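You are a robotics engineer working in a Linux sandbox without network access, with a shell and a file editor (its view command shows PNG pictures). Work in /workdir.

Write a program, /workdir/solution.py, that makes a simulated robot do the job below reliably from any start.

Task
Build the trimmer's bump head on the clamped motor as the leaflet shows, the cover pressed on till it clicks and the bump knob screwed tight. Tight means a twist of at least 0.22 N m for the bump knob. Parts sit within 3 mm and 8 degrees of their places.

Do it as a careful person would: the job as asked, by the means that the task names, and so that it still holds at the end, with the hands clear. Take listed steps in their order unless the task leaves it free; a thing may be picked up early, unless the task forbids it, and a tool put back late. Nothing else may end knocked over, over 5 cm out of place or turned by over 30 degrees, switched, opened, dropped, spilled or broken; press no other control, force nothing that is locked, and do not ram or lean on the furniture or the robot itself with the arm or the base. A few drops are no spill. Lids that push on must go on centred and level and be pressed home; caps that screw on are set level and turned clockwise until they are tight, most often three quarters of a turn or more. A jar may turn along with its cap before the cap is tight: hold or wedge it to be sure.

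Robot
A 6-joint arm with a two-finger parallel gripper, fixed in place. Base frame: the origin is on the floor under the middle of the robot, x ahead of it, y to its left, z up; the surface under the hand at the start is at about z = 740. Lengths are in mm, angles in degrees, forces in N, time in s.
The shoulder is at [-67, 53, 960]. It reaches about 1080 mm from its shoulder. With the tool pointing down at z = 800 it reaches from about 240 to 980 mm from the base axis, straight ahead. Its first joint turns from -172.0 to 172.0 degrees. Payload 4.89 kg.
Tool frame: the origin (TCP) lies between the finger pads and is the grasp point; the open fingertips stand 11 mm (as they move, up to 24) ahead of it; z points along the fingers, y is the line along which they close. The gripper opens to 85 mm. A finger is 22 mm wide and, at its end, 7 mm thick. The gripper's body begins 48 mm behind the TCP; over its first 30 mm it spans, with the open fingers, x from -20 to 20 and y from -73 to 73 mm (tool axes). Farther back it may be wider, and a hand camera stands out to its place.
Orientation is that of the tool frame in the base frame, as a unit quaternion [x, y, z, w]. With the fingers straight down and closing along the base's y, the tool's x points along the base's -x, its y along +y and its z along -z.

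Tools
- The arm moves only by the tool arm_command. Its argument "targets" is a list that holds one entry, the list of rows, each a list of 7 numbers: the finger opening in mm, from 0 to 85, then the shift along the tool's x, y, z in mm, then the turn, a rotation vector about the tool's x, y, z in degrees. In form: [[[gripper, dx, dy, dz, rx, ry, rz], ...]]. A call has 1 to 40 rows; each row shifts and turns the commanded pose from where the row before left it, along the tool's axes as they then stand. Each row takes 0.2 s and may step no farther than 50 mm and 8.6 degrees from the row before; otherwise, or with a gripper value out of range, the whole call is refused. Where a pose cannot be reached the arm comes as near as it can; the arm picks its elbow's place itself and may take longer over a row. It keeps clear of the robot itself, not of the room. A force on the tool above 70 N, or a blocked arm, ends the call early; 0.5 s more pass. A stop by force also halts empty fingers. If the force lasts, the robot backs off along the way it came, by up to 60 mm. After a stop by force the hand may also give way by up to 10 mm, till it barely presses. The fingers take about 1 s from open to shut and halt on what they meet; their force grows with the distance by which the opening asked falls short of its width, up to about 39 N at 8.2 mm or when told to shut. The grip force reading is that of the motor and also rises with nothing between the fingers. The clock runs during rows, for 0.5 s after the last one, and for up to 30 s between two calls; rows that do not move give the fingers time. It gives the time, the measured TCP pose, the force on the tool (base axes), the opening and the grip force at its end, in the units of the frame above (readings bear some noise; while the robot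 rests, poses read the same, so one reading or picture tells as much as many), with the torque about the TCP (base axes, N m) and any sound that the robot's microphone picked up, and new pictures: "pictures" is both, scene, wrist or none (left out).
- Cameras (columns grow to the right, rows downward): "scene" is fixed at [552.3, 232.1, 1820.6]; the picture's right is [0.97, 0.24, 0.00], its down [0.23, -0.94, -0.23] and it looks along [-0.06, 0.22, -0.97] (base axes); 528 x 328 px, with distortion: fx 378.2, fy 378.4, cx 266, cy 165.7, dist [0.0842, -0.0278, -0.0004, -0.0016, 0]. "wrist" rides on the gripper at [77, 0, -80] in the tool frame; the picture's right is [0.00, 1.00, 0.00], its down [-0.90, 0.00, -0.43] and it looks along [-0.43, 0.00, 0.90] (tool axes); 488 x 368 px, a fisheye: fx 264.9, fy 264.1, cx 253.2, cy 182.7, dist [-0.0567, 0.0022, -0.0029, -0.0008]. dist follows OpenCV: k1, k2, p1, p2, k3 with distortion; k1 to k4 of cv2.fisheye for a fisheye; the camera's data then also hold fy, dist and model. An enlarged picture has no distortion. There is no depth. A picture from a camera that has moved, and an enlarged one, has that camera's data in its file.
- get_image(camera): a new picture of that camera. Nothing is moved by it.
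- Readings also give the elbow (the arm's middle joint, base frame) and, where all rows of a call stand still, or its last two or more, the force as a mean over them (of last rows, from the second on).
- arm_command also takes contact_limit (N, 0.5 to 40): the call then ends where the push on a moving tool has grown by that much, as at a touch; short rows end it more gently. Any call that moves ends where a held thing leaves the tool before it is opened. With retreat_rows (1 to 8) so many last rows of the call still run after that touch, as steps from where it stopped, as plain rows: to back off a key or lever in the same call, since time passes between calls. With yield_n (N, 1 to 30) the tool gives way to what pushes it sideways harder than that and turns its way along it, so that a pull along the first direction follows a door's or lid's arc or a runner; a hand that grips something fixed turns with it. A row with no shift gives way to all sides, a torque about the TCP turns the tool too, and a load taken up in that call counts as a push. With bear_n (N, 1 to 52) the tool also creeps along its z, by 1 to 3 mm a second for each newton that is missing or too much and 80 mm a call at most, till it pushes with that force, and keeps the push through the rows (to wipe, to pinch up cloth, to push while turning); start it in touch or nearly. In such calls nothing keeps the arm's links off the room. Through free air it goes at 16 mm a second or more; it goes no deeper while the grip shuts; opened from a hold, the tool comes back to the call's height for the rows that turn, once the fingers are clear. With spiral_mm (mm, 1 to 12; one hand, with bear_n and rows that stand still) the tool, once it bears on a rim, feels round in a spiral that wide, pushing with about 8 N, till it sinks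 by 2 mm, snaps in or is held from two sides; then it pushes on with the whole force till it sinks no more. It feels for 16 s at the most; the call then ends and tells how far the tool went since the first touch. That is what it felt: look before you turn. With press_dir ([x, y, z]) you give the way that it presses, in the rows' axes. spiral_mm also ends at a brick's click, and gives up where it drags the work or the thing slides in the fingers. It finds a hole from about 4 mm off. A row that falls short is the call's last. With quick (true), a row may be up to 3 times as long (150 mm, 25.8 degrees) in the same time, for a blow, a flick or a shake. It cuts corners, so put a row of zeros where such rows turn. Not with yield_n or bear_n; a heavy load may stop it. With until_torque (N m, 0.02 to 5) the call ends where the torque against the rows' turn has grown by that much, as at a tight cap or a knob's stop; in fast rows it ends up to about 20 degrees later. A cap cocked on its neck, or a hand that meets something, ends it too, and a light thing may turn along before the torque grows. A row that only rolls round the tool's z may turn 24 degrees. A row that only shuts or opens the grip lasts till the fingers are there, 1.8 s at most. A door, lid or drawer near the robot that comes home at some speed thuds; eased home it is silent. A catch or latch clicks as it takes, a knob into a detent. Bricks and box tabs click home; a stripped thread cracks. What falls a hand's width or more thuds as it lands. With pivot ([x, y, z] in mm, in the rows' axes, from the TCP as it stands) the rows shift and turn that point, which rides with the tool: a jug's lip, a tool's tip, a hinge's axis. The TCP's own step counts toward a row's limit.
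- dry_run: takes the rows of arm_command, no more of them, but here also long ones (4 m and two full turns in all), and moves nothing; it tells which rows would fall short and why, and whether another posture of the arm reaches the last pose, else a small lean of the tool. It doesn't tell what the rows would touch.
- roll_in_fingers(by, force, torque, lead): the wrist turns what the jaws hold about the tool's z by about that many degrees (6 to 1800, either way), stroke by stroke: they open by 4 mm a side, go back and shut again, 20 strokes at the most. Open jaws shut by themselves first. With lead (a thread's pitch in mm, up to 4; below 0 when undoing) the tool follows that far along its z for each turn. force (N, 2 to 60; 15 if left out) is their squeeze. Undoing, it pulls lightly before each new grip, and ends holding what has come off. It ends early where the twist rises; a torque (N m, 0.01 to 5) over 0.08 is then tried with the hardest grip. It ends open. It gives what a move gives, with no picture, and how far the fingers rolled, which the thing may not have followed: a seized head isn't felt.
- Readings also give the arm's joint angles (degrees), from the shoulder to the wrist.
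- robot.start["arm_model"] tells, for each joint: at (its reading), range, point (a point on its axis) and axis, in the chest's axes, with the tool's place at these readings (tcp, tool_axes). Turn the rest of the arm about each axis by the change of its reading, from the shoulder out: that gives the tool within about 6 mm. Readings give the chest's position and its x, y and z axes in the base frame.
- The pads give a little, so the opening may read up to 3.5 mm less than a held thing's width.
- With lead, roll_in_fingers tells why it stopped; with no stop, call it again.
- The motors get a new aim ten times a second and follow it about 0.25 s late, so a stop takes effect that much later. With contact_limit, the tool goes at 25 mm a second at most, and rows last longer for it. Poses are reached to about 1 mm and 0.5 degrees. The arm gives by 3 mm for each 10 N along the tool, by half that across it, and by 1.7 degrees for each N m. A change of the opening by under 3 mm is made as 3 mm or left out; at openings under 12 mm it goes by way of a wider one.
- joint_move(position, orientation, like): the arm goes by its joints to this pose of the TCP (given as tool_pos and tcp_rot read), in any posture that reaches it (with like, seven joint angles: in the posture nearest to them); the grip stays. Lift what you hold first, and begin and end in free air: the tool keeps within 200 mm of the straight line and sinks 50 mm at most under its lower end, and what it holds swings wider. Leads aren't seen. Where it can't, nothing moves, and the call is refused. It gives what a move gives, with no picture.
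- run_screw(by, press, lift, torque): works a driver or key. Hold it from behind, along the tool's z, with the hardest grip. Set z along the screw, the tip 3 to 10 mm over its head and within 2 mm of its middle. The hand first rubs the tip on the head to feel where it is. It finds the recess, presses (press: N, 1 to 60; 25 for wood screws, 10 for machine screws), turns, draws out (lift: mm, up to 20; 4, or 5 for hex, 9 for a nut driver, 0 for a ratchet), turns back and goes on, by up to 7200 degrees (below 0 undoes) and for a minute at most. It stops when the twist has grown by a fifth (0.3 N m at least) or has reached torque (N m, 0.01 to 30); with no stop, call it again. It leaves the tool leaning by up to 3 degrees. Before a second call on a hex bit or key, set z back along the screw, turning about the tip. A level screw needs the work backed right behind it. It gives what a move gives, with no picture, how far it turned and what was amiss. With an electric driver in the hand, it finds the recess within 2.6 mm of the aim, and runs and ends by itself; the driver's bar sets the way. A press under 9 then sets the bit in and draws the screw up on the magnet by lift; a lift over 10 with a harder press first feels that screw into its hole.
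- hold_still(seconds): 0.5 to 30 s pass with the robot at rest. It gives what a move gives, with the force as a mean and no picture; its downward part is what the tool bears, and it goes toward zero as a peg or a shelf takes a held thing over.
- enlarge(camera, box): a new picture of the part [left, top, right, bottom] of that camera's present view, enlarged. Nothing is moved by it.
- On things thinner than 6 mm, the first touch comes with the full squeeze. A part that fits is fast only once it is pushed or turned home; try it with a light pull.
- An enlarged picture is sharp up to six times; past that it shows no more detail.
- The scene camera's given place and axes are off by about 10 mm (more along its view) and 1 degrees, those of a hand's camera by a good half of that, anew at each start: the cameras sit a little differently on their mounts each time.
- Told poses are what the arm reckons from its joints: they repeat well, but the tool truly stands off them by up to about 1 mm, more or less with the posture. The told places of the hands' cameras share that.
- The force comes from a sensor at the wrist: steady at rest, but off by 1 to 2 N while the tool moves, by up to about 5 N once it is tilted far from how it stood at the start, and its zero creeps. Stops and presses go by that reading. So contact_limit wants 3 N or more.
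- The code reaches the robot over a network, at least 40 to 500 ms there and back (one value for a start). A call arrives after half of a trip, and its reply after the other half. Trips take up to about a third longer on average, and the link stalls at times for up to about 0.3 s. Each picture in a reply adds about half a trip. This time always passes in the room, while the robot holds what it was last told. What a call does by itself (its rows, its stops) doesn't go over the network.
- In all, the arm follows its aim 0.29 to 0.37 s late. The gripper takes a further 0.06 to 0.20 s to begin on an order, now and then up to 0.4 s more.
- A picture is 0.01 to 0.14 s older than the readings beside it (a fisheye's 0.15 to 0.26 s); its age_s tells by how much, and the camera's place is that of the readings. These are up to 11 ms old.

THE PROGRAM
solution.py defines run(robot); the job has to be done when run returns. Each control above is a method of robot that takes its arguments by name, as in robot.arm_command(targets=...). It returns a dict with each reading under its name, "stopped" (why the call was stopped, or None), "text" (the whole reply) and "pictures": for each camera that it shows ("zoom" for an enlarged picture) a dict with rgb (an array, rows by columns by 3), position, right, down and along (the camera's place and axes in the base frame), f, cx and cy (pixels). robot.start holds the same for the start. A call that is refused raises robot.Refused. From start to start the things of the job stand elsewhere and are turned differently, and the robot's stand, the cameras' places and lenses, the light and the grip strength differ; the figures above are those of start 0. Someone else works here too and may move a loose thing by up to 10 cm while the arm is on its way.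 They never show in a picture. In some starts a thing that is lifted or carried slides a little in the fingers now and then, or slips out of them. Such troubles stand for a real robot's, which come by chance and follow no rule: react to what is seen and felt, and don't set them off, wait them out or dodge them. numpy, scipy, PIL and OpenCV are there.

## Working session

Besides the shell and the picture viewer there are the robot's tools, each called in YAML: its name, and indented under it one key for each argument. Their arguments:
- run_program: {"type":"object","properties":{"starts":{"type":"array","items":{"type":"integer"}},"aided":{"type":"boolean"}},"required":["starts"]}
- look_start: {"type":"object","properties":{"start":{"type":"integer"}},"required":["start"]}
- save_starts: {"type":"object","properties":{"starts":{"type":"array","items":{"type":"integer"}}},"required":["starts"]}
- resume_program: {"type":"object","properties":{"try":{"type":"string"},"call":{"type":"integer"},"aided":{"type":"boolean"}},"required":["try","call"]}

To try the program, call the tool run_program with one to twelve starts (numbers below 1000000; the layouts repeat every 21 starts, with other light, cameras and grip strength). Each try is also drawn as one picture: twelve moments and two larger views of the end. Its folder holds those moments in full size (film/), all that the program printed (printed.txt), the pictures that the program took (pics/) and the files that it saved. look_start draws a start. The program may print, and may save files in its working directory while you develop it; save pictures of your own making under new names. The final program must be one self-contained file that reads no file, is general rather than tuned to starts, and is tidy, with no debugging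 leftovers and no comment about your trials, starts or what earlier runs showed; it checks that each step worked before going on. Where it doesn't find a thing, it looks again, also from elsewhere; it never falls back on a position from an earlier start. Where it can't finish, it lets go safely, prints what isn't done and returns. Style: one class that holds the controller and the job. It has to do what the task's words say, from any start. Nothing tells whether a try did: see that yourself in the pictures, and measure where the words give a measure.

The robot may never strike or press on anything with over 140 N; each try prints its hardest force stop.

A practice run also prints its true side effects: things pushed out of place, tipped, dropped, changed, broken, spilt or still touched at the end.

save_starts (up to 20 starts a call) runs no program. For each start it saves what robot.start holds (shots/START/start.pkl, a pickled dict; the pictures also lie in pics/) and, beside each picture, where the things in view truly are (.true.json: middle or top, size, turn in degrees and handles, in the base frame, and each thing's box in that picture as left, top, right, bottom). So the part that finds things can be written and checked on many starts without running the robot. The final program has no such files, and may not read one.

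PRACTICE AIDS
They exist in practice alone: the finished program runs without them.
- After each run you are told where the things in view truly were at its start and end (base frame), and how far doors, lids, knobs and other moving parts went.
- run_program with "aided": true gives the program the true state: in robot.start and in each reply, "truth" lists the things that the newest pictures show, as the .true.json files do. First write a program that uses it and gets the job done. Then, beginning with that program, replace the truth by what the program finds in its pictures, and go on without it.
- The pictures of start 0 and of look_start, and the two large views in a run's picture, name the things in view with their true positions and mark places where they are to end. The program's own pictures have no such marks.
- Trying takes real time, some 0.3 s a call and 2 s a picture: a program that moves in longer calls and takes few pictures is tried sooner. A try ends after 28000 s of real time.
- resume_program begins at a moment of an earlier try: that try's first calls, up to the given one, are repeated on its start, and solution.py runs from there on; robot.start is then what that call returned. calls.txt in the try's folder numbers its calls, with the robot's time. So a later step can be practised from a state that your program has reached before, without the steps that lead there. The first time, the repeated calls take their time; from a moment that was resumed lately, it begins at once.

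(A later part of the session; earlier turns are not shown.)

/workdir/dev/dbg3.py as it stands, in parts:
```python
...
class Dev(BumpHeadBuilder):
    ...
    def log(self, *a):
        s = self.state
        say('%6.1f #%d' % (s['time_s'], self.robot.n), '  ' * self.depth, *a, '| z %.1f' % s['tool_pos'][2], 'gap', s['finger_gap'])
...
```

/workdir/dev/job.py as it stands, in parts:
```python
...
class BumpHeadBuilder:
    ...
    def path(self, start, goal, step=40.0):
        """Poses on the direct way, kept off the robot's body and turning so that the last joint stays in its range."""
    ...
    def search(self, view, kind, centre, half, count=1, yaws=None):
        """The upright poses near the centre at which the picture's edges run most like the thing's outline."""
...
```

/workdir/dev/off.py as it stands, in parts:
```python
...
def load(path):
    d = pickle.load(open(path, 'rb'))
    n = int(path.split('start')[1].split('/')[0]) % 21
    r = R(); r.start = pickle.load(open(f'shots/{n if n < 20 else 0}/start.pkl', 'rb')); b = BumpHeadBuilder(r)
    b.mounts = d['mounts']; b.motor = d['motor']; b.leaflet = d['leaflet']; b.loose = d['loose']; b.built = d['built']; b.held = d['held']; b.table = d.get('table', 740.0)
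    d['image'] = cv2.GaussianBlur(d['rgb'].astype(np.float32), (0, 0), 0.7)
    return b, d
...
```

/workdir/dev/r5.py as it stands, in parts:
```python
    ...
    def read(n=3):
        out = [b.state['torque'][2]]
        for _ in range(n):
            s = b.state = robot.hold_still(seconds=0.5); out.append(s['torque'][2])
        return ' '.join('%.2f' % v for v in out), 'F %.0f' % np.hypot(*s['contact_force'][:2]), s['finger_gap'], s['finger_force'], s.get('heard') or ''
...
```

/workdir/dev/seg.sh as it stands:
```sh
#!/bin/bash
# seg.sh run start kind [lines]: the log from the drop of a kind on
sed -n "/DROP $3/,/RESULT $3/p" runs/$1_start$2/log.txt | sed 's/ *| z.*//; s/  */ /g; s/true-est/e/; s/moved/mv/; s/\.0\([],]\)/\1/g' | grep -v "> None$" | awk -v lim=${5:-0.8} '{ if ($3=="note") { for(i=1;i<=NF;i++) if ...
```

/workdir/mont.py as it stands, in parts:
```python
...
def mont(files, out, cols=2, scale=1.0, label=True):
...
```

```bash
cd /workdir; for s in 101 102 99; do echo "== $s"; dev/seg.sh 030 $s eyelet 36 0.9; done
```

```text
== 101
#100 DROP eyelet d 20
#103 LANDED eyelet v28 r 201 z 8 tilt 0 [182. 86.]
#103 LANDED eyelet v28 r 23 z 63 tilt 0 [23. 5.]
#126 note examine eyelet v45 m 1.91 tilt 1 [570, 537, 801] e [-2, -1, 2.5] tilt 0 yaw -137.0
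#126 grip eyelet twist 86 lean -6 room 0.6 proper True
#130 sight eyelet v46 m 1.93 mv [-2.1, 0.2, -1.5] tilt 1 e [0.1, -1.3, 4] tilt 0 yaw -137.0
#130 grip eyelet twist 87 lean -6 room 1.0 proper True
#133 sight eyelet v47 m 1.80 mv [-1.1, 1.5, -0.5] tilt 1 e [1.2, -2.7, 4.5] tilt 0 yaw -137.0
#142 measure_held eyelet v48 m 1.36 mv [0.4, 0.9, 0.7] tilt 1 e [-2.7, -3.5, 3.4] tilt 1 yaw 134.0
['stopped in row 21: touch'] [579.1, 515.2, 842] F [-1, 0.2, 1.4] gap 12.0
['stopped in row 20: touch'] [578, 516, 841.5] F [-1.8, 1.4, 1] gap 12.0
['stopped in row 20: touch'] [578.2, 516.4, 841.6] F [-2, 1.6, 1.3] gap 12.0
['stopped in row 21: touch'] [577.7, 516.2, 841.5] F [-0.8, -0.4, 1.6] gap 12.0
['stopped in row 21: touch'] [578.1, 515.2, 841.9] F [-0.3, -0.5, 1.6] gap 12.0
['stopped in row 18: touch'] [578.6, 513.4, 845.2] F [-0.1, -0.2, 1.4] gap 12.0
['stopped in row 18: touch'] [579.2, 513.2, 845.5] F [0.2, -1.1, 1.3] gap 12.0
['stopped in row 19: touch'] [578.7, 515.6, 841.5] F [-2.1, 1.5, 1] gap 12.0
['stopped in row 19: touch'] [579.3, 515.4, 841.6] F [-0.4, -1, 1.5] gap 12.0
['stopped in row 20: touch'] [578.6, 517, 841.2] F [-1, 0.1, 2.3] gap 12.0
['stopped in row 20: touch'] [577.1, 516.1, 841.4] F [-0.2, 0.1, 1.9] gap 12.0
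['stopped in row 20: touch'] [577.7, 514.6, 842] F [-1, -0.3, 1.1] gap 12.0
['stopped in row 19: touch'] [577.7, 514, 841.8] F [-0.3, -0.1, 0.8] gap 12.0
['stopped in row 17: touch'] [579.9, 512.8, 845.3] F [-0.2, -0.2, 1] gap 12.0
['stopped in row 18: touch'] [579.5, 513.9, 845.1] F [-0.3, -0.3, 1.2] gap 12.0
['stopped in row 17: touch'] [580.5, 514.5, 845.3] F [-0.6, -0.8, 0.8] gap 12.0
#245 lowered eyelet False [1.6 1.4 12.8 | -0.1 -0.0 0.4]
#248 measure_held eyelet v49 m 1.36 mv [-0.1, -0, 0.4] tilt 1 e [-3.3, -3.1, 2.4] tilt 1 yaw 131.0
['stopped in row 22: touch'] [579, 515, 841.7] F [-0.8, 0.1, 1.5] gap 12.0
['stopped in row 20: touch'] [578.9, 515, 841.9] F [-0.6, -0.4, 1.3] gap 12.0
['stopped in row 20: touch'] [579.9, 516.3, 841.9] F [-0.6, -0.5, 1.3] gap 12.0
['stopped in row 19: touch'] [579.4, 515.6, 841.8] F [-0.3, -0.1, 1.3] gap 12.0
['stopped in row 20: touch'] [578.9, 515.5, 841.7] F [-0.3, -0.1, 1.1] gap 12.0
['stopped in row 19: touch'] [577.9, 514.3, 841.7] F [-0.7, -0.6, 1.1] gap 12.0
['stopped in row 19: touch'] [578.6, 515.1, 841.7] F [-0.9, 0.1, 1] gap 12.0
['stopped in row 17: touch'] [580.2, 514.2, 845.1] F [-0.4, -0.6, 1.5] gap 12.0
['stopped in row 13: touch'] [580.7, 515.5, 851.3] F [0.2, -0.2, -0.1] gap 12.0
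== 102
#124 DROP eyelet d 19
#127 LANDED eyelet v33 r 80 z 10 tilt 109 [-78. 17.]
#127 LANDED eyelet v33 r 46 z 71 tilt 0 [46. -0.]
#131 note take_stock eyelet v34 m 1.02 tilt 0 [607, 514, 747] e [3.1, -2.8, 1.7] tilt 109 yaw 115.0
#131 note take_stock eyelet v34 m 1.00 tilt 0 [610, 516, 747] e [0.1, -4.6, 1.7] tilt 109 yaw 115.0
#175 note take_stock eyelet v73 m 1.03 tilt 0 [606, 519, 747] e [3.7, -8.1, 1.7] tilt 109 yaw 115.0
#175 note take_stock eyelet v73 m 1.12 tilt 0 [609, 512, 747] e [1.4, -1, 1.7] tilt 109 yaw 115.0
#176 note examine eyelet v74 m 1.27 tilt 90 [609, 512, 745] e [1.2, -1.4, 3.8] tilt 109 yaw 115.0
#177 note examine eyelet v75 m 1.31 tilt 90 [609, 512, 745] e [1.1, -1.4, 3.5] tilt 109 yaw 115.0
#177 grip eyelet twist 64 lean 10 room -1.3 proper False
#181 sight eyelet v76 m 1.53 mv [-0.3, 1.8, -0.6] tilt 88 e [1.4, -3.2, 4.1] tilt 109 yaw 115.0
#181 grip eyelet twist 65 lean 2 room -1.2 proper False
#184 sight -> False
#184 pick -> False
#187 note take_stock eyelet v78 m 0.99 tilt 0 [608, 512, 747] e [1.8, -1.4, 1.7] tilt 109 yaw 115.0
#187 note take_stock eyelet v78 m 0.91 tilt 0 [605, 511, 747] e [4.9, 0.1, 1.7] tilt 109 yaw 115.0
#188 note examine eyelet v79 m 1.13 tilt 83 [610, 515, 745] e [0.4, -4.2, 3.8] tilt 109 yaw 115.0
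#203 note examine eyelet v92 m 1.13 tilt 85 [610, 513, 747] e [0.1, -2.1, 2.1] tilt 109 yaw 115.0
#231 note take_stock eyelet v117 m 0.90 tilt 0 [605, 514, 747] e [4.9, -2.7, 1.7] tilt 109 yaw 115.0
#231 note take_stock eyelet v117 m 0.91 tilt 0 [716, 463, 747] e [-29.5, -51.6, 62.7] tilt 0 yaw -45.0
#231 note take_stock eyelet v117 m 1.01 tilt 0 [606, 519, 747] e [3.6, -8.3, 1.7] tilt 109 yaw 115.0
#231 note take_stock eyelet v117 m 1.13 tilt 0 [609, 512, 747] e [1.4, -0.9, 1.7] tilt 109 yaw 115.0
#232 note examine eyelet v118 m 1.28 tilt 90 [609, 512, 746] e [1.1, -1.5, 3.4] tilt 109 yaw 115.0
#247 note examine eyelet v132 m 1.62 tilt 86 [609, 513, 746] e [1.3, -2.5, 3.1] tilt 109 yaw 115.0
#247 grip eyelet twist 64 lean 14 room -0.3 proper False
#251 sight eyelet v133 m 1.59 mv [-0.1, 0.1, -0.6] tilt 88 e [1.4, -2.6, 3.6] tilt 109 yaw 115.0
#251 grip eyelet twist 65 lean 2 room -1.6 proper False
#253 sight -> False
#253 pick -> False
#256 note take_stock eyelet v135 m 0.97 tilt 0 [608, 512, 747] e [2, -1.3, 1.7] tilt 109 yaw 115.0
#257 note examine eyelet v136 m 1.24 tilt 91 [609, 515, 745] e [0.6, -3.9, 4.3] tilt 109 yaw 115.0
#272 note examine eyelet v149 m 1.11 tilt 91 [609, 513, 747] e [0.5, -2.3, 2.3] tilt 109 yaw 115.0
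#279 note take_stock eyelet v155 m 0.92 tilt 0 [674, 502, 747] e [-64.5, 8.5, 1.7] tilt 109 yaw 115.0
#300 note take_stock eyelet v174 m 0.90 tilt 0 [611, 515, 747] e [-0.6, -4.4, 1.7] tilt 109 yaw 115.0
#300 note take_stock eyelet v174 m 0.98 tilt 0 [605, 514, 747] e [4.8, -3, 1.7] tilt 109 yaw 115.0
#300 note take_stock eyelet v174 m 1.03 tilt 0 [607, 519, 747] e [3.5, -8.4, 1.7] tilt 109 yaw 115.0
== 99
#97 DROP eyelet d 5
#101 LANDED eyelet v28 r 153 z 9 tilt 0 [-62. 140.]
#101 LANDED eyelet v28 r 34 z 61 tilt 90 [ 6. -33.]
#104 note take_stock eyelet v29 m 0.91 tilt 0 [669, 580, 747] e [40.2, 74.9, 0.7] tilt 0 yaw -142.0
#112 note take_stock eyelet v36 m 0.95 tilt 0 [790, 371, 747] e [-154.9, 113.9, 52.7] tilt 90 yaw -24.0
#140 note examine eyelet v61 m 1.35 tilt 91 [708, 654, 748] e [0.9, 1.2, 0.1] tilt 0 yaw -142.0
#140 grip eyelet twist -7 lean -9 room 5.0 proper False
#144 sight eyelet v62 m 1.60 mv [-0.4, -0.2, 1.5] tilt 90 e [1.2, 1.4, -1.4] tilt 0 yaw -142.0
#144 grip eyelet twist -7 lean -12 room 5.1 proper False
#146 sight eyelet v63 m 1.73 mv [0.2, -0.1, 0.4] tilt 90 e [1, 1.5, -1.8] tilt 0 yaw -142.0
['stopped in row 18: touch'] [512.5, 653.3, 770.5] F [-0.1, 0.1, 0.8] gap 17.2
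#156 grip eyelet twist -85 lean -0 room 50.6 proper False
#160 sight eyelet v64 m 1.32 mv [0.5, -2, -1.7] tilt 91 e [0.1, 1.4, 1.2] tilt 0 yaw -120.0
#160 grip eyelet twist 4 lean -1 room 38.2 proper False
#164 sight eyelet v65 m 1.72 mv [-0.3, 0.1, 2.5] tilt 90 e [0.4, 1.3, -1.4] tilt 0 yaw -120.0
['stopped in row 19: touch'] [512.8, 654.1, 769.3] F [-0.4, 0.3, 0.1] gap 16.8
#175 grip eyelet twist -85 lean 0 room 50.3 proper False
#179 sight eyelet v66 m 1.39 mv [0.2, -1.7, -1.6] tilt 91 e [0.5, 2.1, 1.1] tilt 0 yaw -120.0
#179 grip eyelet twist 5 lean -2 room 37.9 proper False
#183 sight eyelet v67 m 1.67 mv [-0.2, 0.7, 0.8] tilt 90 e [0.7, 1.4, 0.2] tilt 0 yaw -120.0
['stopped in row 20: touch'] [512.2, 653.7, 767.7] F [-0.3, 0.1, 0.4] gap 16.8
#196 grip eyelet twist -85 lean -0 room 50.6 proper False
#200 sight eyelet v68 m 1.24 mv [-0.3, -2.4, -1.8] tilt 91 e [0.9, 1.8, 1.3] tilt 0 yaw -120.0
#200 grip eyelet twist 5 lean 2 room 38.2 proper False
#204 sight eyelet v69 m 1.54 mv [0.1, 0.8, 0.8] tilt 90 e [0.8, 1.1, 0.5] tilt 0 yaw -120.0
['stopped in row 20: touch'] [511.5, 654.4, 767] F [-0.5, 0.5, 0.1] gap 16.8
#216 grip eyelet twist -85 lean -0 room 50.5 proper False
#220 sight eyelet v70 m 1.25 mv [-0.2, 0.6, -0.9] tilt 91 e [-0.2, 0.8, 0.4] tilt 0 yaw -120.0
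#220 grip eyelet twist -87 lean -1 room 49.7 proper False
#222 sight eyelet v71 m 1.38 mv [-0, 0.6, 0.2] tilt 91 e [-0.2, 0.2, 0.2] tilt 0 yaw -120.0
['stopped in row 21: touch'] [511.3, 653.3, 767.7] F [-0.2, 0.2, 0.4] gap 12.1
#237 grip eyelet twist 5 lean -40 room 21.7 proper False
#241 sight eyelet v72 m 1.68 mv [0.3, 1.6, -0.8] tilt 91 e [-0.7, -0.2, 1.2] tilt 0 yaw -30.0
#241 grip eyelet twist 5 lean -11 room 37.0 proper False
#244 sight eyelet v73 m 1.72 mv [-0.1, -0.6, -0.2] tilt 92 e [-0.6, 0.4, 1.3] tilt 0 yaw -30.0
['stopped in row 20: touch'] [511.8, 652.3, 767.6] F [-0.4, 0.5, 0.1] gap 12.1
```

```bash
cd /workdir; ls runs | sed 's/_start.*//' | sort | uniq -c | tr '\n' ' '; echo; python3 - <<'E'
import glob,re
from collections import Counter
for p in sorted(glob.glob('runs/0*_start*/log.txt')):
    L=open(p).read().split('\n')
    for i,l in enumerate(L):
        if 'left the tool' in l:
            kind=None
            for m in L[i::-1]:
                k=re.search(r'(sight|measure_held) (\w+) v',m)
                if k: kind=k[2]; break
            nxt=[m for m in L[i+1:i+25] if 'note' in m and kind and kind in m and 'true-est' in m]
            t=re.search(r'true-est (\[.*?\]) tilt (\d+)',nxt[0]) if nxt else None
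            pos=re.search(r'\] (\[[-\d., ]+\]) F',l)
            print(p.split('/')[1],kind,pos[1] if pos else '', 'tilt',t[2] if t else '?')
E
```

```text
      1 002       1 003       1 004       1 005       1 006       1 007       1 008       1 009       1 010       1 011       3 012       1 013       1 014      10 015      10 016      10 017      10 018      10 019      10 020       1 021       1 022       1 023       1 024       1 025       1 026       1 027       2 028      10 029      10 030 
017_start42 eyelet [597.1, 728.4, 883.9] tilt ?
017_start42 spool [652.9, 440.6, 920.5] tilt ?
017_start43 spool [694.3, 476.1, 915.6] tilt ?
017_start43 spool [668.4, 507.0, 913.9] tilt ?
017_start43 knob [758.1, 376.9, 897.5] tilt ?
017_start49 spool [651.7, 509.6, 921.6] tilt ?
017_start50 eyelet [658.4, 428.5, 896.7] tilt ?
017_start50 eyelet [714.0, 429.1, 896.3] tilt ?
017_start50 collar [662.7, 306.9, 896.2] tilt ?
017_start50 collar [588.6, 375.0, 790.1] tilt ?
017_start50 collar [587.5, 374.8, 772.5] tilt ?
018_start52 collar [529.7, 558.4, 871.7] tilt 180
018_start52 cover [300.5, 711.1, 795.8] tilt 0
018_start54 knob [556.3, 663.7, 821.6] tilt 0
018_start56 cover [596.5, 437.0, 886.3] tilt 0
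018_start59 cover [304.8, 841.8, 794.6] tilt 0
019_start66 knob [670.1, 431.1, 837.1] tilt 0
019_start70 eyelet [668.1, 639.9, 795.5] tilt 0
019_start70 eyelet [724.1, 415.0, 827.3] tilt 180
019_start71 eyelet [635.1, 478.4, 877.6] tilt 0
019_start71 spool [736.6, 606.0, 844.8] tilt 0
019_start72 eyelet [593.0, 441.8, 864.7] tilt 0
019_start72 collar [591.0, 410.3, 830.4] tilt 0
020_start74 cover [461.4, 773.2, 827.5] tilt 0
020_start79 cover [490.5, 769.3, 867.2] tilt 0
020_start81 cover [602.0, 520.3, 876.7] tilt 0
020_start82 collar [458.1, 514.3, 790.9] tilt 0
020_start82 spool [686.6, 455.1, 896.2] tilt 0
029_start88 housing [536.3, 257.1, 843.6] tilt 0
029_start88 cover [611.9, 411.7, 907.1] tilt 56
029_start89 spool [592.6, 493.4, 909.7] tilt 0
029_start92 eyelet [731.0, 510.0, 878.5] tilt 0
029_start92 knob [727.5, 338.5, 822.2] tilt 0
029_start93 cover [290.2, 645.1, 795.1] tilt 0
029_start93 knob [747.1, 294.6, 821.9] tilt 0
030_start100 spring [617.1, 327.3, 797.1] tilt 0
030_start100 collar [799.4, 396.0, 821.5] tilt 0
030_start100 spool [803.1, 471.4, 864.5] tilt 0
030_start100 knob [888.4, 334.2, 790.9] tilt 0
030_start100 knob [886.1, 336.1, 791.0] tilt 0
030_start103 spool [843.9, 411.4, 846.7] tilt 0
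030_start94 cover [313.5, 602.1, 778.7] tilt 178
030_start94 cover [354.8, 605.1, 778.0] tilt 178
030_start95 cover [533.1, 723.4, 777.9] tilt 180
030_start95 cover [535.1, 723.0, 778.4] tilt 180
030_start95 cover [527.0, 728.7, 778.4] tilt ?
030_start96 housing [399.3, 427.6, 843.7] tilt 0
030_start96 cover [213.9, 679.8, 776.3] tilt 180
030_start97 cover [445.5, 604.7, 776.5] tilt 180
030_start97 cover [439.3, 612.0, 776.8] tilt 180
030_start97 cover [433.0, 618.4, 776.6] tilt ?
030_start98 housing [568.7, 301.0, 876.4] tilt 0
```

```bash
cd /workdir; cp dev/job.py solution.py; python3 -c "import ast;ast.parse(open('solution.py').read())"
```

```text
(no output)
```

run_program:
  starts: [104,105,106,107,108,109,110,111,112,113,114,115]

```text
start 104: the program ran to its end; ended at 654 s after 322 calls; force stops 0; side effects: none; picture: runs/031_start104/film.png
truly, at the start (base frame, mm): spool housing middle [414.0, 473.0, 758.0], turned 48.0 degrees; line eyelet middle [583.0, 375.0, 748.0], turned -118.0 degrees; line eyelet middle [714.0, 538.0, 748.0], turned -54.0 degrees; coil spring middle [920.0, 328.0, 751.0], turned 18.0 degrees; thrust collar middle [793.0, 345.0, 744.0], turned -96.0 degrees; wound spool middle [844.0, 90.0, 763.0], turned -88.0 degrees; housing cover middle [590.0, 596.0, 749.0], turned -53.0 degrees; bump knob middle [877.0, 208.0, 753.0], turned 102.0 degrees
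truly, at the end (base frame, mm): housing cover middle [689.0, 407.0, 830.0], turned -67.0 degrees; bump knob middle [689.0, 407.0, 853.0], turned 114.0 degrees; leaflet middle [949.0, 607.0, 873.0], turned -64.0 degrees

start 105: the program ran to its end; ended at 599 s after 318 calls; force stops 0; side effects: none; picture: runs/031_start105/film.png
truly, at the start (base frame, mm): spool housing middle [518.0, 340.0, 758.0], turned 101.0 degrees; line eyelet middle [601.0, 570.0, 748.0], turned -22.0 degrees; line eyelet middle [600.0, 731.0, 748.0], turned -60.0 degrees; coil spring middle [512.0, 564.0, 751.0], turned -55.0 degrees; thrust collar middle [557.0, 581.0, 744.0], turned 113.0 degrees; wound spool middle [889.0, 241.0, 763.0], turned 128.0 degrees; housing cover middle [468.0, 658.0, 749.0], turned -74.0 degrees; bump knob middle [718.0, 309.0, 753.0], turned 120.0 degrees
truly, at the end (base frame, mm): housing cover middle [655.0, 442.0, 830.0], turned -99.0 degrees; bump knob middle [654.0, 442.0, 853.0], turned 108.0 degrees; leaflet middle [800.0, 733.0, 873.0], turned -45.0 degrees

start 106: the program ran to its end; ended at 778 s after 380 calls; force stops 0; side effects: none; picture: runs/031_start106/film.png
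truly, at the start (base frame, mm): spool housing middle [466.0, 641.0, 758.0], turned -51.0 degrees; line eyelet middle [722.0, 692.0, 748.0], turned 74.0 degrees; line eyelet middle [664.0, 392.0, 748.0], turned -75.0 degrees; coil spring middle [493.0, 472.0, 751.0], turned 148.0 degrees; thrust collar middle [619.0, 409.0, 744.0], turned 145.0 degrees; wound spool middle [884.0, 299.0, 763.0], turned -168.0 degrees; housing cover middle [310.0, 710.0, 749.0], turned 60.0 degrees; bump knob middle [848.0, 455.0, 753.0], turned -41.0 degrees
truly, at the end (base frame, mm): spool housing middle [619.0, 548.0, 808.0], turned -44.0 degrees; housing cover middle [619.0, 548.0, 830.0], turned 41.0 degrees; bump knob middle [619.0, 548.0, 853.0], turned -50.0 degrees; leaflet middle [866.0, 803.0, 873.0], turned -35.0 degrees
Trouble with the spool: the part slipped out of the fingers.

start 107: the program ran to its end; ended at 796 s after 425 calls; force stops 0; side effects: none; picture: runs/031_start107/film.png
truly, at the start (base frame, mm): spool housing middle [553.0, 590.0, 758.0], turned -31.0 degrees; line eyelet middle [804.0, 367.0, 748.0], turned 127.0 degrees; line eyelet middle [842.0, 499.0, 748.0], turned -98.0 degrees; coil spring middle [673.0, 375.0, 751.0], turned -128.0 degrees; thrust collar middle [702.0, 592.0, 744.0], turned -145.0 degrees; wound spool middle [725.0, 209.0, 763.0], turned -133.0 degrees; housing cover middle [420.0, 692.0, 749.0], turned 156.0 degrees; bump knob middle [827.0, 297.0, 753.0], turned 97.0 degrees
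truly, at the end (base frame, mm): housing cover middle [690.0, 477.0, 830.0], turned 129.0 degrees; bump knob middle [689.0, 477.0, 853.0], turned 115.0 degrees; leaflet middle [968.0, 705.0, 873.0], turned -50.0 degrees

start 108: the program ran to its end; ended at 689 s after 343 calls; force stops 0; side effects: none; picture: runs/031_start108/film.png
truly, at the start (base frame, mm): spool housing middle [465.0, 467.0, 758.0], turned -151.0 degrees; line eyelet middle [498.0, 332.0, 748.0], turned -72.0 degrees; line eyelet middle [663.0, 553.0, 748.0], turned -68.0 degrees; coil spring middle [989.0, 238.0, 751.0], turned 27.0 degrees; thrust collar middle [926.0, 325.0, 744.0], turned -25.0 degrees; wound spool middle [705.0, 160.0, 763.0], turned -155.0 degrees; housing cover middle [393.0, 704.0, 749.0], turned -139.0 degrees; bump knob middle [603.0, 353.0, 753.0], turned -127.0 degrees
truly, at the end (base frame, mm): housing cover middle [654.0, 442.0, 830.0], turned 179.0 degrees; bump knob middle [654.0, 442.0, 853.0], turned -146.0 degrees; leaflet middle [790.0, 774.0, 873.0], turned -54.0 degrees
Trouble with the spool: the part slipped out of the fingers.

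start 109: the program ran to its end; ended at 987 s after 475 calls; force stops 0; side effects: none; picture: runs/031_start109/film.png
truly, at the start (base frame, mm): spool housing middle [486.0, 277.0, 758.0], turned -27.0 degrees; line eyelet middle [617.0, 568.0, 748.0], turned -163.0 degrees; line eyelet middle [623.0, 496.0, 748.0], turned -63.0 degrees; coil spring middle [588.0, 234.0, 751.0], turned 166.0 degrees; thrust collar middle [781.0, 390.0, 744.0], turned 54.0 degrees; wound spool middle [696.0, 124.0, 763.0], turned -168.0 degrees; housing cover middle [498.0, 525.0, 749.0], turned 154.0 degrees; bump knob middle [951.0, 262.0, 753.0], turned 78.0 degrees
truly, at the end (base frame, mm): spool housing middle [654.0, 371.0, 808.0], turned -44.0 degrees; housing cover middle [654.0, 371.0, 830.0], turned 137.0 degrees; bump knob middle [654.0, 371.0, 853.0], turned 81.0 degrees; leaflet middle [868.0, 646.0, 873.0], turned -47.0 degrees
Trouble with the housing: the part slipped out of the fingers.
Trouble with the housing: the part slipped out of the fingers.

start 110: the program ran to its end; ended at 715 s after 333 calls; force stops 0; side effects: none; picture: runs/031_start110/film.png
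truly, at the start (base frame, mm): spool housing middle [504.0, 465.0, 758.0], turned -52.0 degrees; line eyelet middle [569.0, 669.0, 748.0], turned -138.0 degrees; line eyelet middle [533.0, 609.0, 748.0], turned 12.0 degrees; coil spring middle [728.0, 500.0, 751.0], turned 163.0 degrees; thrust collar middle [765.0, 327.0, 744.0], turned -111.0 degrees; wound spool middle [629.0, 350.0, 763.0], turned 71.0 degrees; housing cover middle [385.0, 730.0, 749.0], turned -54.0 degrees; bump knob middle [694.0, 418.0, 753.0], turned 148.0 degrees
truly, at the end (base frame, mm): housing cover middle [619.0, 548.0, 830.0], turned -75.0 degrees; bump knob middle [619.0, 548.0, 853.0], turned 129.0 degrees; leaflet middle [893.0, 675.0, 873.0], turned -54.0 degrees

start 111: the program ran to its end; ended at 753 s after 397 calls; force stops 0; side effects: none; picture: runs/031_start111/film.png
truly, at the start (base frame, mm): spool housing middle [560.0, -421.0, 758.0], turned -22.0 degrees; line eyelet middle [745.0, -534.0, 748.0], turned -46.0 degrees; line eyelet middle [653.0, -509.0, 748.0], turned 88.0 degrees; coil spring middle [294.0, -574.0, 751.0], turned -28.0 degrees; thrust collar middle [493.0, -637.0, 744.0], turned -56.0 degrees; wound spool middle [444.0, -342.0, 763.0], turned 15.0 degrees; housing cover middle [582.0, -223.0, 749.0], turned 136.0 degrees; bump knob middle [383.0, -633.0, 753.0], turned 150.0 degrees
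truly, at the end (base frame, mm): housing cover middle [443.0, -513.0, 830.0], turned 106.0 degrees; bump knob middle [442.0, -513.0, 853.0], turned 139.0 degrees; leaflet middle [609.0, -786.0, 873.0], turned -137.0 degrees
Trouble with the eyelet: the part slipped out of the fingers.
Trouble with the eyelet: the part slipped out of the fingers.
Trouble with the knob: the part slipped out of the fingers.

start 112: the program ran to its end; ended at 714 s after 344 calls; force stops 0; side effects: none; picture: runs/031_start112/film.png
truly, at the start (base frame, mm): spool housing middle [475.0, 490.0, 758.0], turned -4.0 degrees; line eyelet middle [615.0, 685.0, 748.0], turned 127.0 degrees; line eyelet middle [668.0, 640.0, 748.0], turned 60.0 degrees; coil spring middle [865.0, 318.0, 751.0], turned -55.0 degrees; thrust collar middle [623.0, 352.0, 744.0], turned -178.0 degrees; wound spool middle [859.0, 498.0, 763.0], turned -41.0 degrees; housing cover middle [552.0, 752.0, 749.0], turned 147.0 degrees; bump knob middle [652.0, 273.0, 753.0], turned 45.0 degrees
truly, at the end (base frame, mm): housing cover middle [654.0, 513.0, 830.0], turned 135.0 degrees; bump knob middle [654.0, 513.0, 853.0], turned 52.0 degrees; leaflet middle [906.0, 737.0, 873.0], turned -35.0 degrees

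start 113: the program ran to its end; ended at 810 s after 367 calls; force stops 0; side effects: none; picture: runs/031_start113/film.png
truly, at the start (base frame, mm): spool housing middle [572.0, 637.0, 758.0], turned -32.0 degrees; line eyelet middle [633.0, 419.0, 748.0], turned 76.0 degrees; line eyelet middle [817.0, 530.0, 748.0], turned -169.0 degrees; coil spring middle [650.0, 596.0, 751.0], turned -43.0 degrees; thrust collar middle [846.0, 350.0, 744.0], turned -23.0 degrees; wound spool middle [744.0, 621.0, 763.0], turned -160.0 degrees; housing cover middle [415.0, 678.0, 749.0], turned -143.0 degrees; bump knob middle [755.0, 240.0, 753.0], turned 149.0 degrees
truly, at the end (base frame, mm): housing cover middle [690.0, 478.0, 830.0], turned -166.0 degrees; bump knob middle [689.0, 477.0, 853.0], turned 124.0 degrees; leaflet middle [958.0, 715.0, 873.0], turned -45.0 degrees

start 114: the program ran to its end; ended at 777 s after 358 calls; force stops 0; side effects: none; picture: runs/031_start114/film.png
truly, at the start (base frame, mm): spool housing middle [450.0, 383.0, 758.0], turned -139.0 degrees; line eyelet middle [540.0, 792.0, 748.0], turned -177.0 degrees; line eyelet middle [565.0, 395.0, 748.0], turned 76.0 degrees; coil spring middle [703.0, 463.0, 751.0], turned 92.0 degrees; thrust collar middle [577.0, 275.0, 744.0], turned -175.0 degrees; wound spool middle [763.0, 557.0, 763.0], turned 58.0 degrees; housing cover middle [290.0, 646.0, 749.0], turned 81.0 degrees; bump knob middle [835.0, 180.0, 753.0], turned 135.0 degrees
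truly, at the end (base frame, mm): housing cover middle [584.0, 513.0, 830.0], turned 67.0 degrees; bump knob middle [583.0, 513.0, 853.0], turned 161.0 degrees; leaflet middle [845.0, 760.0, 873.0], turned -41.0 degrees
Trouble with the spring: the part slipped out of the fingers.
Trouble with the cover: the part slipped out of the fingers.

start 115: the program ran to its end; ended at 679 s after 320 calls; force stops 0; side effects: none; picture: runs/031_start115/film.png
truly, at the start (base frame, mm): spool housing middle [385.0, 431.0, 758.0], turned -166.0 degrees; line eyelet middle [449.0, 698.0, 748.0], turned -56.0 degrees; line eyelet middle [698.0, 582.0, 748.0], turned 66.0 degrees; coil spring middle [434.0, 616.0, 751.0], turned 156.0 degrees; thrust collar middle [563.0, 638.0, 744.0], turned -127.0 degrees; wound spool middle [677.0, 431.0, 763.0], turned 125.0 degrees; housing cover middle [302.0, 712.0, 749.0], turned 72.0 degrees; bump knob middle [778.0, 260.0, 753.0], turned -44.0 degrees
truly, at the end (base frame, mm): spool housing middle [513.0, 513.0, 808.0], turned 134.0 degrees; housing cover middle [513.0, 513.0, 830.0], turned 44.0 degrees; bump knob middle [513.0, 513.0, 853.0], turned -20.0 degrees; leaflet middle [732.0, 790.0, 873.0], turned -57.0 degrees
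```

View /workdir/runs/031_start104/film.png

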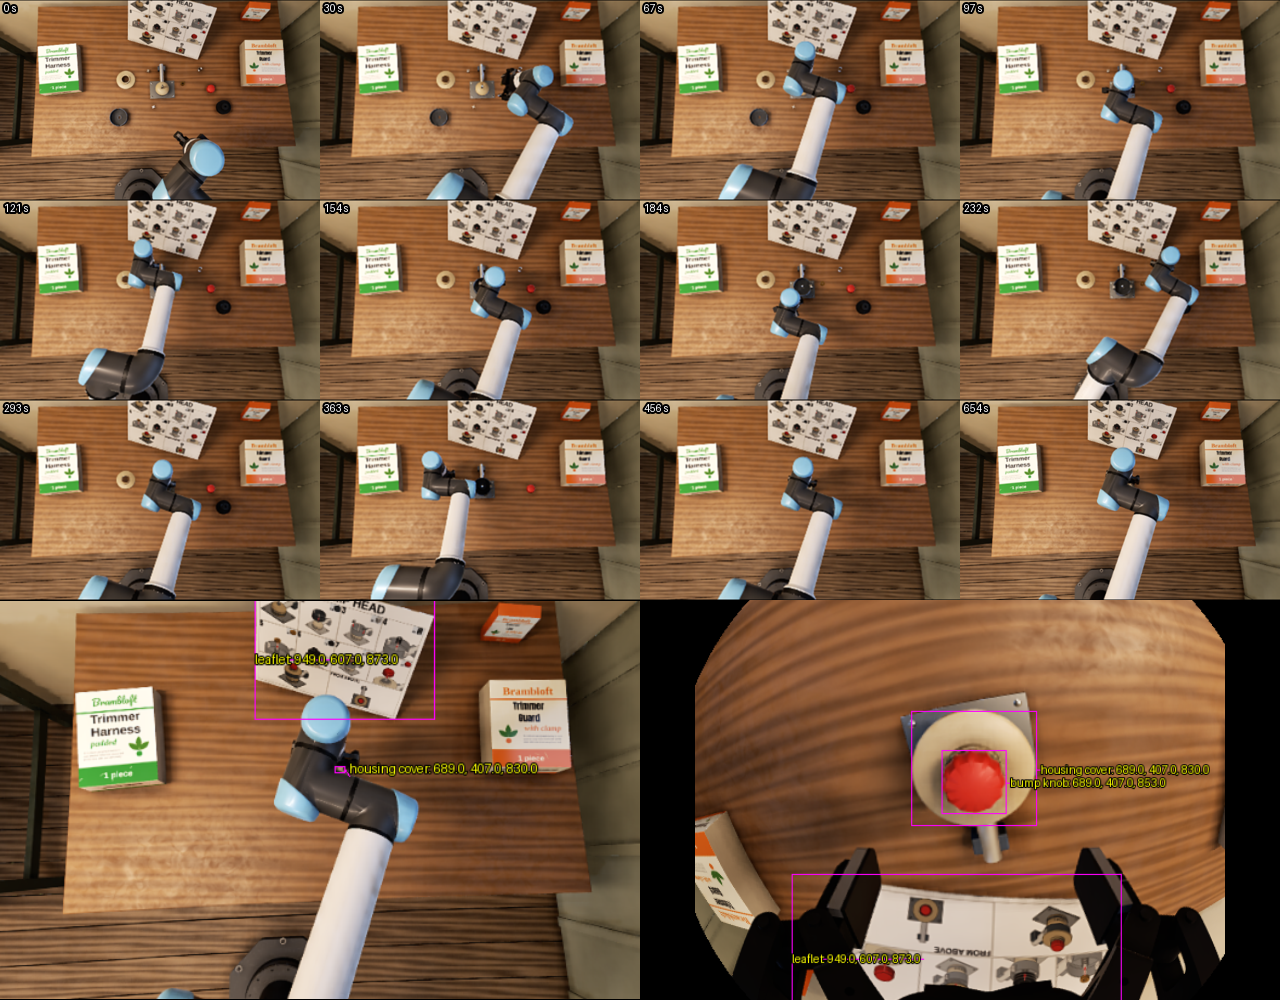

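```bash
cd /workdir; ls runs/031_start104 runs/031_start104/film; ls runs/031_start104/pics | wc -l; ls runs/031_start104/pics | tail -8; tail -25 runs/031_start104/calls.txt | cut -c1-220; cat mont.py
```

```text
runs/031_start104:
calls.txt
film
film.png
pics
printed.txt
solution.py

runs/031_start104/film:
00_0s.png
01_30s.png
02_67s.png
03_97s.png
04_121s.png
05_154s.png
06_184s.png
07_232s.png
08_293s.png
09_363s.png
10_456s.png
11_654s.png
162
308_zoom.json
308_zoom.png
321_zoom.json
321_zoom.png
327_zoom.json
327_zoom.png
363_zoom.json
363_zoom.png
298 458.9 s arm_command
299 459.8 s arm_command
300 460.8 s arm_command
301 461.8 s arm_command
302 519.4 s roll_in_fingers
303 520.7 s arm_command
304 521.7 s arm_command
305 522.6 s arm_command
306 523.6 s arm_command
307 579.1 s roll_in_fingers
308 580.5 s arm_command
309 581.4 s arm_command
310 582.4 s arm_command
311 636.5 s roll_in_fingers
312 639.1 s arm_command
313 640.2 s hold_still
314 642.6 s arm_command
315 643.8 s arm_command
316 644.9 s arm_command
317 646.7 s arm_command
318 648.7 s arm_command
319 651.2 s arm_command
320 652.6 s arm_command
321 652.7 s enlarge
322 654.1 s arm_command
import sys, cv2, numpy as np
def mont(files, out, cols=2, scale=1.0, label=True):
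    ims=[cv2.imread(f) if isinstance(f,str) else f for f in files]
    ims=[cv2.resize(i,None,fx=scale,fy=scale,interpolation=cv2.INTER_CUBIC) for i in ims]
    h=max(i.shape[0] for i in ims); w=max(i.shape[1] for i in ims)
    rows=(len(ims)+cols-1)//cols
    M=np.zeros((rows*h,cols*w,3),np.uint8)
    for k,i in enumerate(ims):
        if label and isinstance(files[k],str):
            cv2.putText(i,files[k].replace('/pics','').replace('runs/','').replace('.png',''),(3,12),0,0.4,(0,255,255),1)
        M[(k//cols)*h:(k//cols)*h+i.shape[0],(k%cols)*w:(k%cols)*w+i.shape[1]]=i
    cv2.imwrite(out,M)
if __name__=='__main__':
    mont(sys.argv[4:],sys.argv[1],int(sys.argv[2]),float(sys.argv[3]))
```

```bash
cd /workdir; cat runs/031_start104/pics/321_zoom.json | head -c 600; echo; cat > dev/insp.py <<'E'
import sys,glob,json,numpy as np,cv2
sys.path.insert(0,'/workdir')
from mont import mont
run=sys.argv[1]; out=[]
for p in sorted(glob.glob('runs/%s_start*'%run)):
    calls=[l.split() for l in open(p+'/calls.txt') if l[0].isdigit()]
    n=[int(c[0]) for c in calls if c[-1]=='enlarge']
    files=sorted(glob.glob(p+'/pics/*_zoom.json'),key=lambda f:int(f.split('/')[-1].split('_')[0]))
    J=[json.load(open(f)) for f in files]
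    last=np.array(J[-1]['position'])
    # inspection views: camera about where the last one was, only lower
    sel=[f for f,j in zip(files[34:],J[34:]) if np.hypot(*(np.array(j['position'])-last)[:2])<8 and np.dot(j['along'],J[-1]['along'])>0.9995 and -60<j['position'][2]-last[2]<2]
    print(p,len(sel))
    for f in sel[-5:]:
        im=cv2.imread(f.replace('.json','.png')); im=(255*(cv2.resize(im,(200,200))/255)**0.7).astype(np.uint8)
        cv2.putText(im,p.split('start')[1],(3,14),0,0.5,(0,255,255)); out.append(im)
mont(out,'v/insp.png',10,0.8)
E
python3 dev/insp.py 031
```

```text
{"position": [624.1, 363.8, 974.4], "right": [-0.5758, 0.8175, -0.0052], "down": [0.7351, 0.5205, 0.4344], "along": [0.3578, 0.2463, -0.9007], "f": 729.0, "cx": 220.3, "cy": 43.8, "age_s": 0.188}
runs/031_start104 7
runs/031_start105 7
runs/031_start106 7
runs/031_start107 6
runs/031_start108 6
runs/031_start109 7
runs/031_start110 6
runs/031_start111 6
runs/031_start112 6
runs/031_start113 6
runs/031_start114 7
runs/031_start115 6
```

View /workdir/v/insp.png

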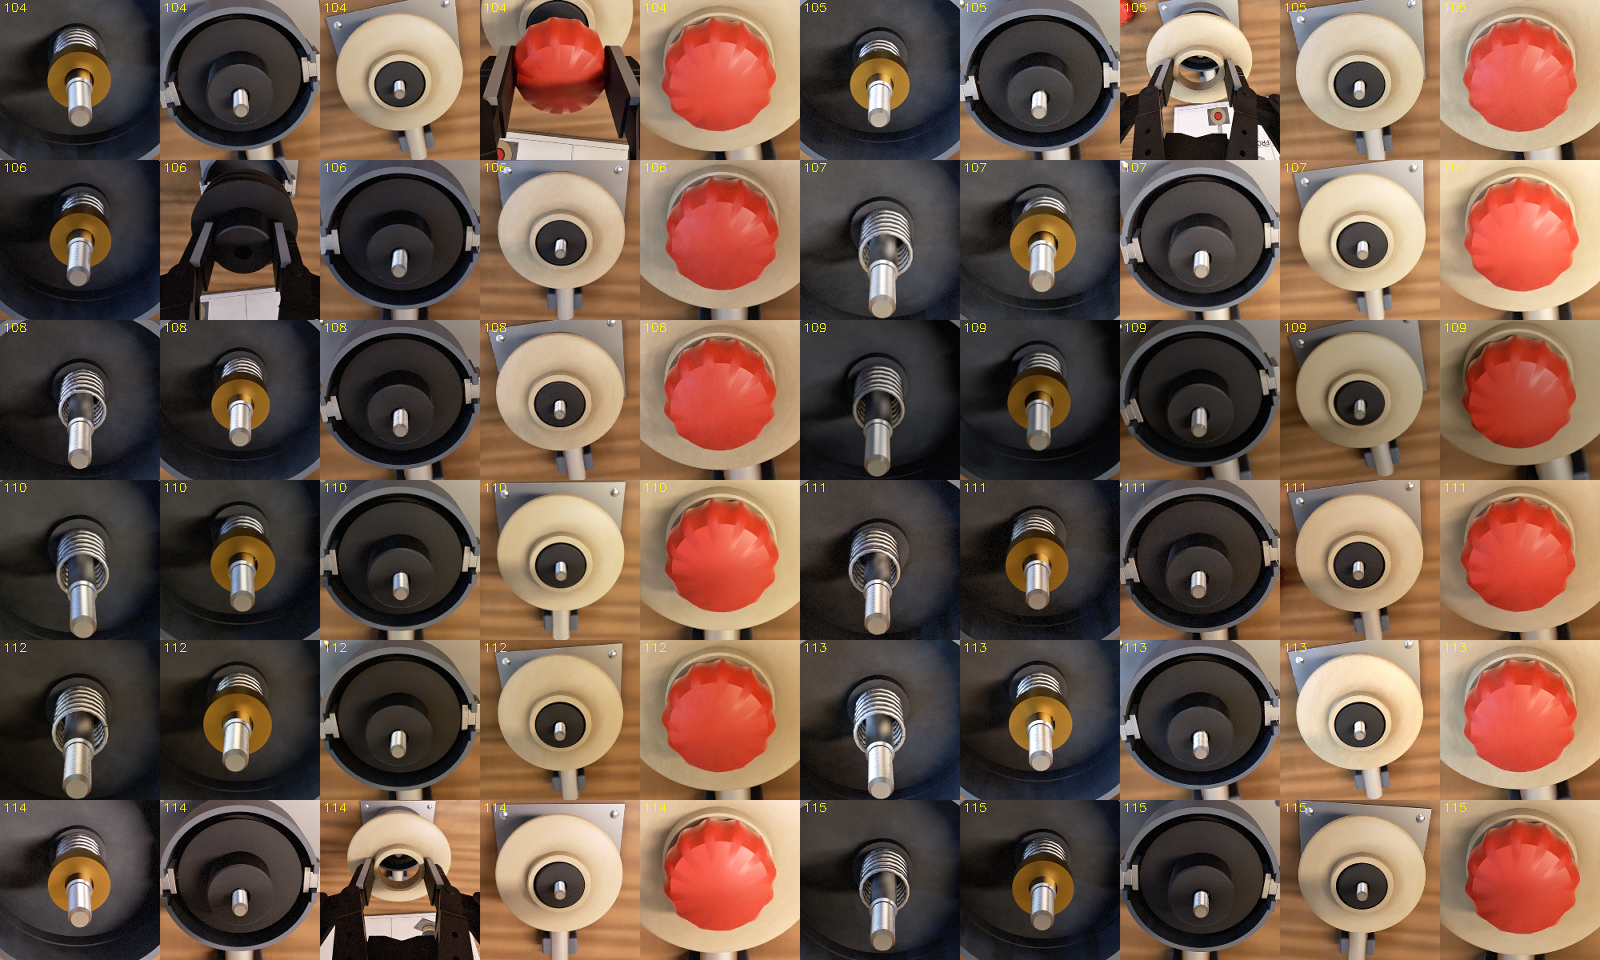

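```bash
cd /workdir; cp dev/job.py dev/job_v6_final12of12.py; cat dev/t19.py; cat dev/loc.py; cat dev/off.py; cd runs/030_start100; python3 ../../mont.py ../../v/a.png 4 0.6 fit_030* fit_031* fit_032* fit_033* fit_034* fit_035* fit_038* fit_039*
```

```text
from t16 import *
# plan_grip timing and choice on saved states
for n,b,v in list(cases('eyelet','sight'))[::9]+list(cases('collar','sight'))[::6]:
    part=b.at_hand(STEPS[len(b.built)][0]); t0=time.time(); g=b.plan_grip(part)
    print(n,part['kind'],'%.1fs'%(time.time()-t0),{k:np.round(1.0*x,1).tolist() for k,x in g.items() if k!='pose'})
b,v=ld('runs/018_start59/view_042.pkl')
for kind,tilt,spin in (('collar',0,0),('spring',0,0),('spring',90,0),('eyelet',0,0),('eyelet',90,0),('eyelet',90,90)):
    for place in ((0,31,53),(22,-10,53),(0,-50,4),(50,0,4)):
        part=dict(kind=kind,pose=b.resting(kind,b.apply(b.motor,place),b.frame(turn=(0,0,30))@b.frame(turn=(0,tilt,0))@b.frame(turn=(0,0,spin))))
        t0=time.time(); g=b.plan_grip(part); T=part['pose']@g['pose']
        print(kind,tilt,spin,place,'%.1fs'%(time.time()-t0),'room %.1f wide %.0f proper %s tooltilt %.0f'%(g['room'],g['wide'],g['proper'],np.degrees(np.arccos(-T[2,2]))))
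for kind in ('spool','spring','housing'):
    t0=time.time(); b.__class__=Fake; b.v=v; b.examine(kind,b.at_hand('collar')['pose'][:3,3],24); print(kind,time.time()-t0,b.res[0])
import sys; sys.path.insert(0,'dev')
from off import *
import types
def edge_field(image):
    gx, gy = (cv2.Sobel(np.sqrt(image + 4), -1, *d) / 8 for d in ((1, 0), (0, 1)))
    c, s, energy = (cv2.GaussianBlur(v.sum(axis=2), (0, 0), 0.8) for v in (gx * gx - gy * gy, 2 * gx * gy, gx * gx + gy * gy))
    return c / (energy + FLOOR), s / (energy + FLOOR)
FLOOR=0.04
def draw_edges(self, view, edges, pose):
    pixels = self.project(view, self.apply(pose, edges[:, :3]))
    tangent = self.project(view, self.apply(pose, edges[:, :3] + 0.1 * edges[:, 3:])) - pixels
    return pixels, tangent / (np.linalg.norm(tangent, axis=1, keepdims=True) + 1e-9)
def agreement(self, view, kind, pose, others=()):
    edges = self.seen_edges(view, kind, pose, others)
    if len(edges) <= 12: return 0.0
    pixels, tangent = draw_edges(self, view, edges, pose)
    def step(a, b):
        grid = pixels[:, None] + np.linspace(-3, 3, 5)[:, None] * b[:, None]
        sides = [cv2.remap(view['image'], (grid + side * a[:, None]).astype(np.float32), None, cv2.INTER_LINEAR) for side in (-1.5, 1.5)]
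        return ((sides[1] - sides[0]).mean(axis=1) ** 2).sum(axis=1)
    normal = tangent[:, ::-1] * (-1, 1)
    across, along = step(normal, tangent), 4 * step(tangent, normal / 2)
    return float(np.mean((across - along) / (across + along + 36)))
def locate(self, view, kind, guesses, doubt, spread, others=(), axes=None, tries=6):
    """doubt: half-widths along the three axes, one of them zero."""
    axes = np.eye(4) if axes is None else axes
    scale = view['f'] / np.linalg.norm(self.camera(view)[:3, 3] - guesses[0][:3, 3])
    step = max(1.5 / scale, max(doubt) / 24)
    shrink = 1 / (step * scale)
    c, s = edge_field(cv2.resize(view['image'], None, fx=shrink, fy=shrink, interpolation=cv2.INTER_AREA))
    field = np.dstack([c, s])
    grid = np.stack(np.meshgrid(*[np.arange(-round(d / step), round(d / step) + 1) * step for d in doubt], indexing='ij'), axis=3)
    shifts = grid.reshape(-1, 3) @ axes[:3, :3].T
    peaks = []
    for pose in guesses:
        edges = self.seen_edges(view, kind, pose, others)
        if len(edges) > 12:
            pixels, (tx, ty) = draw_edges(self, view, edges, pose)[0], draw_edges(self, view, edges, pose)[1].T
            middle = self.middle(kind, pose)
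            moves = self.project(view, middle + shifts) - self.project(view, middle)
            spots = ((pixels + moves[:, None] + 0.5) * shrink - 0.5).astype(np.float32)
            score = (cv2.remap(field, spots, None, cv2.INTER_LINEAR) * np.c_[ty * ty - tx * tx, -2 * tx * ty]).sum(axis=2).mean(axis=1)
            for _ in range(3):
                best = score.argmax()
                peaks.append((score[best], self.frame(shifts[best]) @ pose))
                score[np.linalg.norm(moves - moves[best], axis=1) < 3.5 / shrink] = -1
    best = -1.0, None, 0
    for _, pose in sorted(peaks, key=lambda peak: -peak[0])[:tries]:
        T = axes.copy(); T[:3, 3] = self.middle(kind, pose)
        pose, q = self.fit([view], kind, pose, spread, self.spans(view, pose, 2 * step + 0.4), others, T)
        best = max(best, (agreement(self, view, kind, pose, others), pose, q), key=lambda match: match[0])
    return best
def ld(f):
    b,v=load(f); b.state=dict(tool_pos=v['tool'][:3,3],tcp_rot=Rotation.from_matrix(v['tool'][:3,:3]).as_quat(),finger_gap=v['gap'])
    return b,v
def show(b,view,kind,pose,others=(),text=''):
    im = (255 * (view['image'][..., ::-1] / 255) ** 0.75).astype(np.uint8).copy()
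    e = b.seen_edges(view, kind, pose, others)
    for p in b.project(view, b.apply(pose, e[:, :3])):
        cv2.circle(im, tuple(int(v * 16) for v in p), 12, (0, 255, 0), -1, cv2.LINE_AA, 4)
    cv2.putText(im, text, (4, 14), 0, 0.5, (255, 255, 0)); return im
import sys, pickle, glob, time
sys.path.insert(0, 'dev')
from job import *
import job
N = dict(housing='spool housing', eyelet='line eyelet', spring='coil spring', collar='thrust collar', spool='wound spool', cover='housing cover', knob='bump knob')
class R: pass
def load(path):
    d = pickle.load(open(path, 'rb'))
    n = int(path.split('start')[1].split('/')[0]) % 21
    r = R(); r.start = pickle.load(open(f'shots/{n if n < 20 else 0}/start.pkl', 'rb')); b = BumpHeadBuilder(r)
    b.mounts = d['mounts']; b.motor = d['motor']; b.leaflet = d['leaflet']; b.loose = d['loose']; b.built = d['built']; b.held = d['held']; b.table = d.get('table', 740.0)
    d['image'] = cv2.GaussianBlur(d['rgb'].astype(np.float32), (0, 0), 0.7)
    return b, d
def truth(d):
    return [(k, t) for t in d['truth'] for k in N if N[k] == t['name']]
def overviews():
    for p in sorted(glob.glob('runs/01[56]_start*')):
        b, v = load(p + '/view_001.pkl')
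        d2 = pickle.load(open(p + '/view_002.pkl', 'rb'))
        b.motor = d2['motor']; v['truth'] = d2['truth']
        b.find_leaflet(v)
        yield p[-2:], b, v
```

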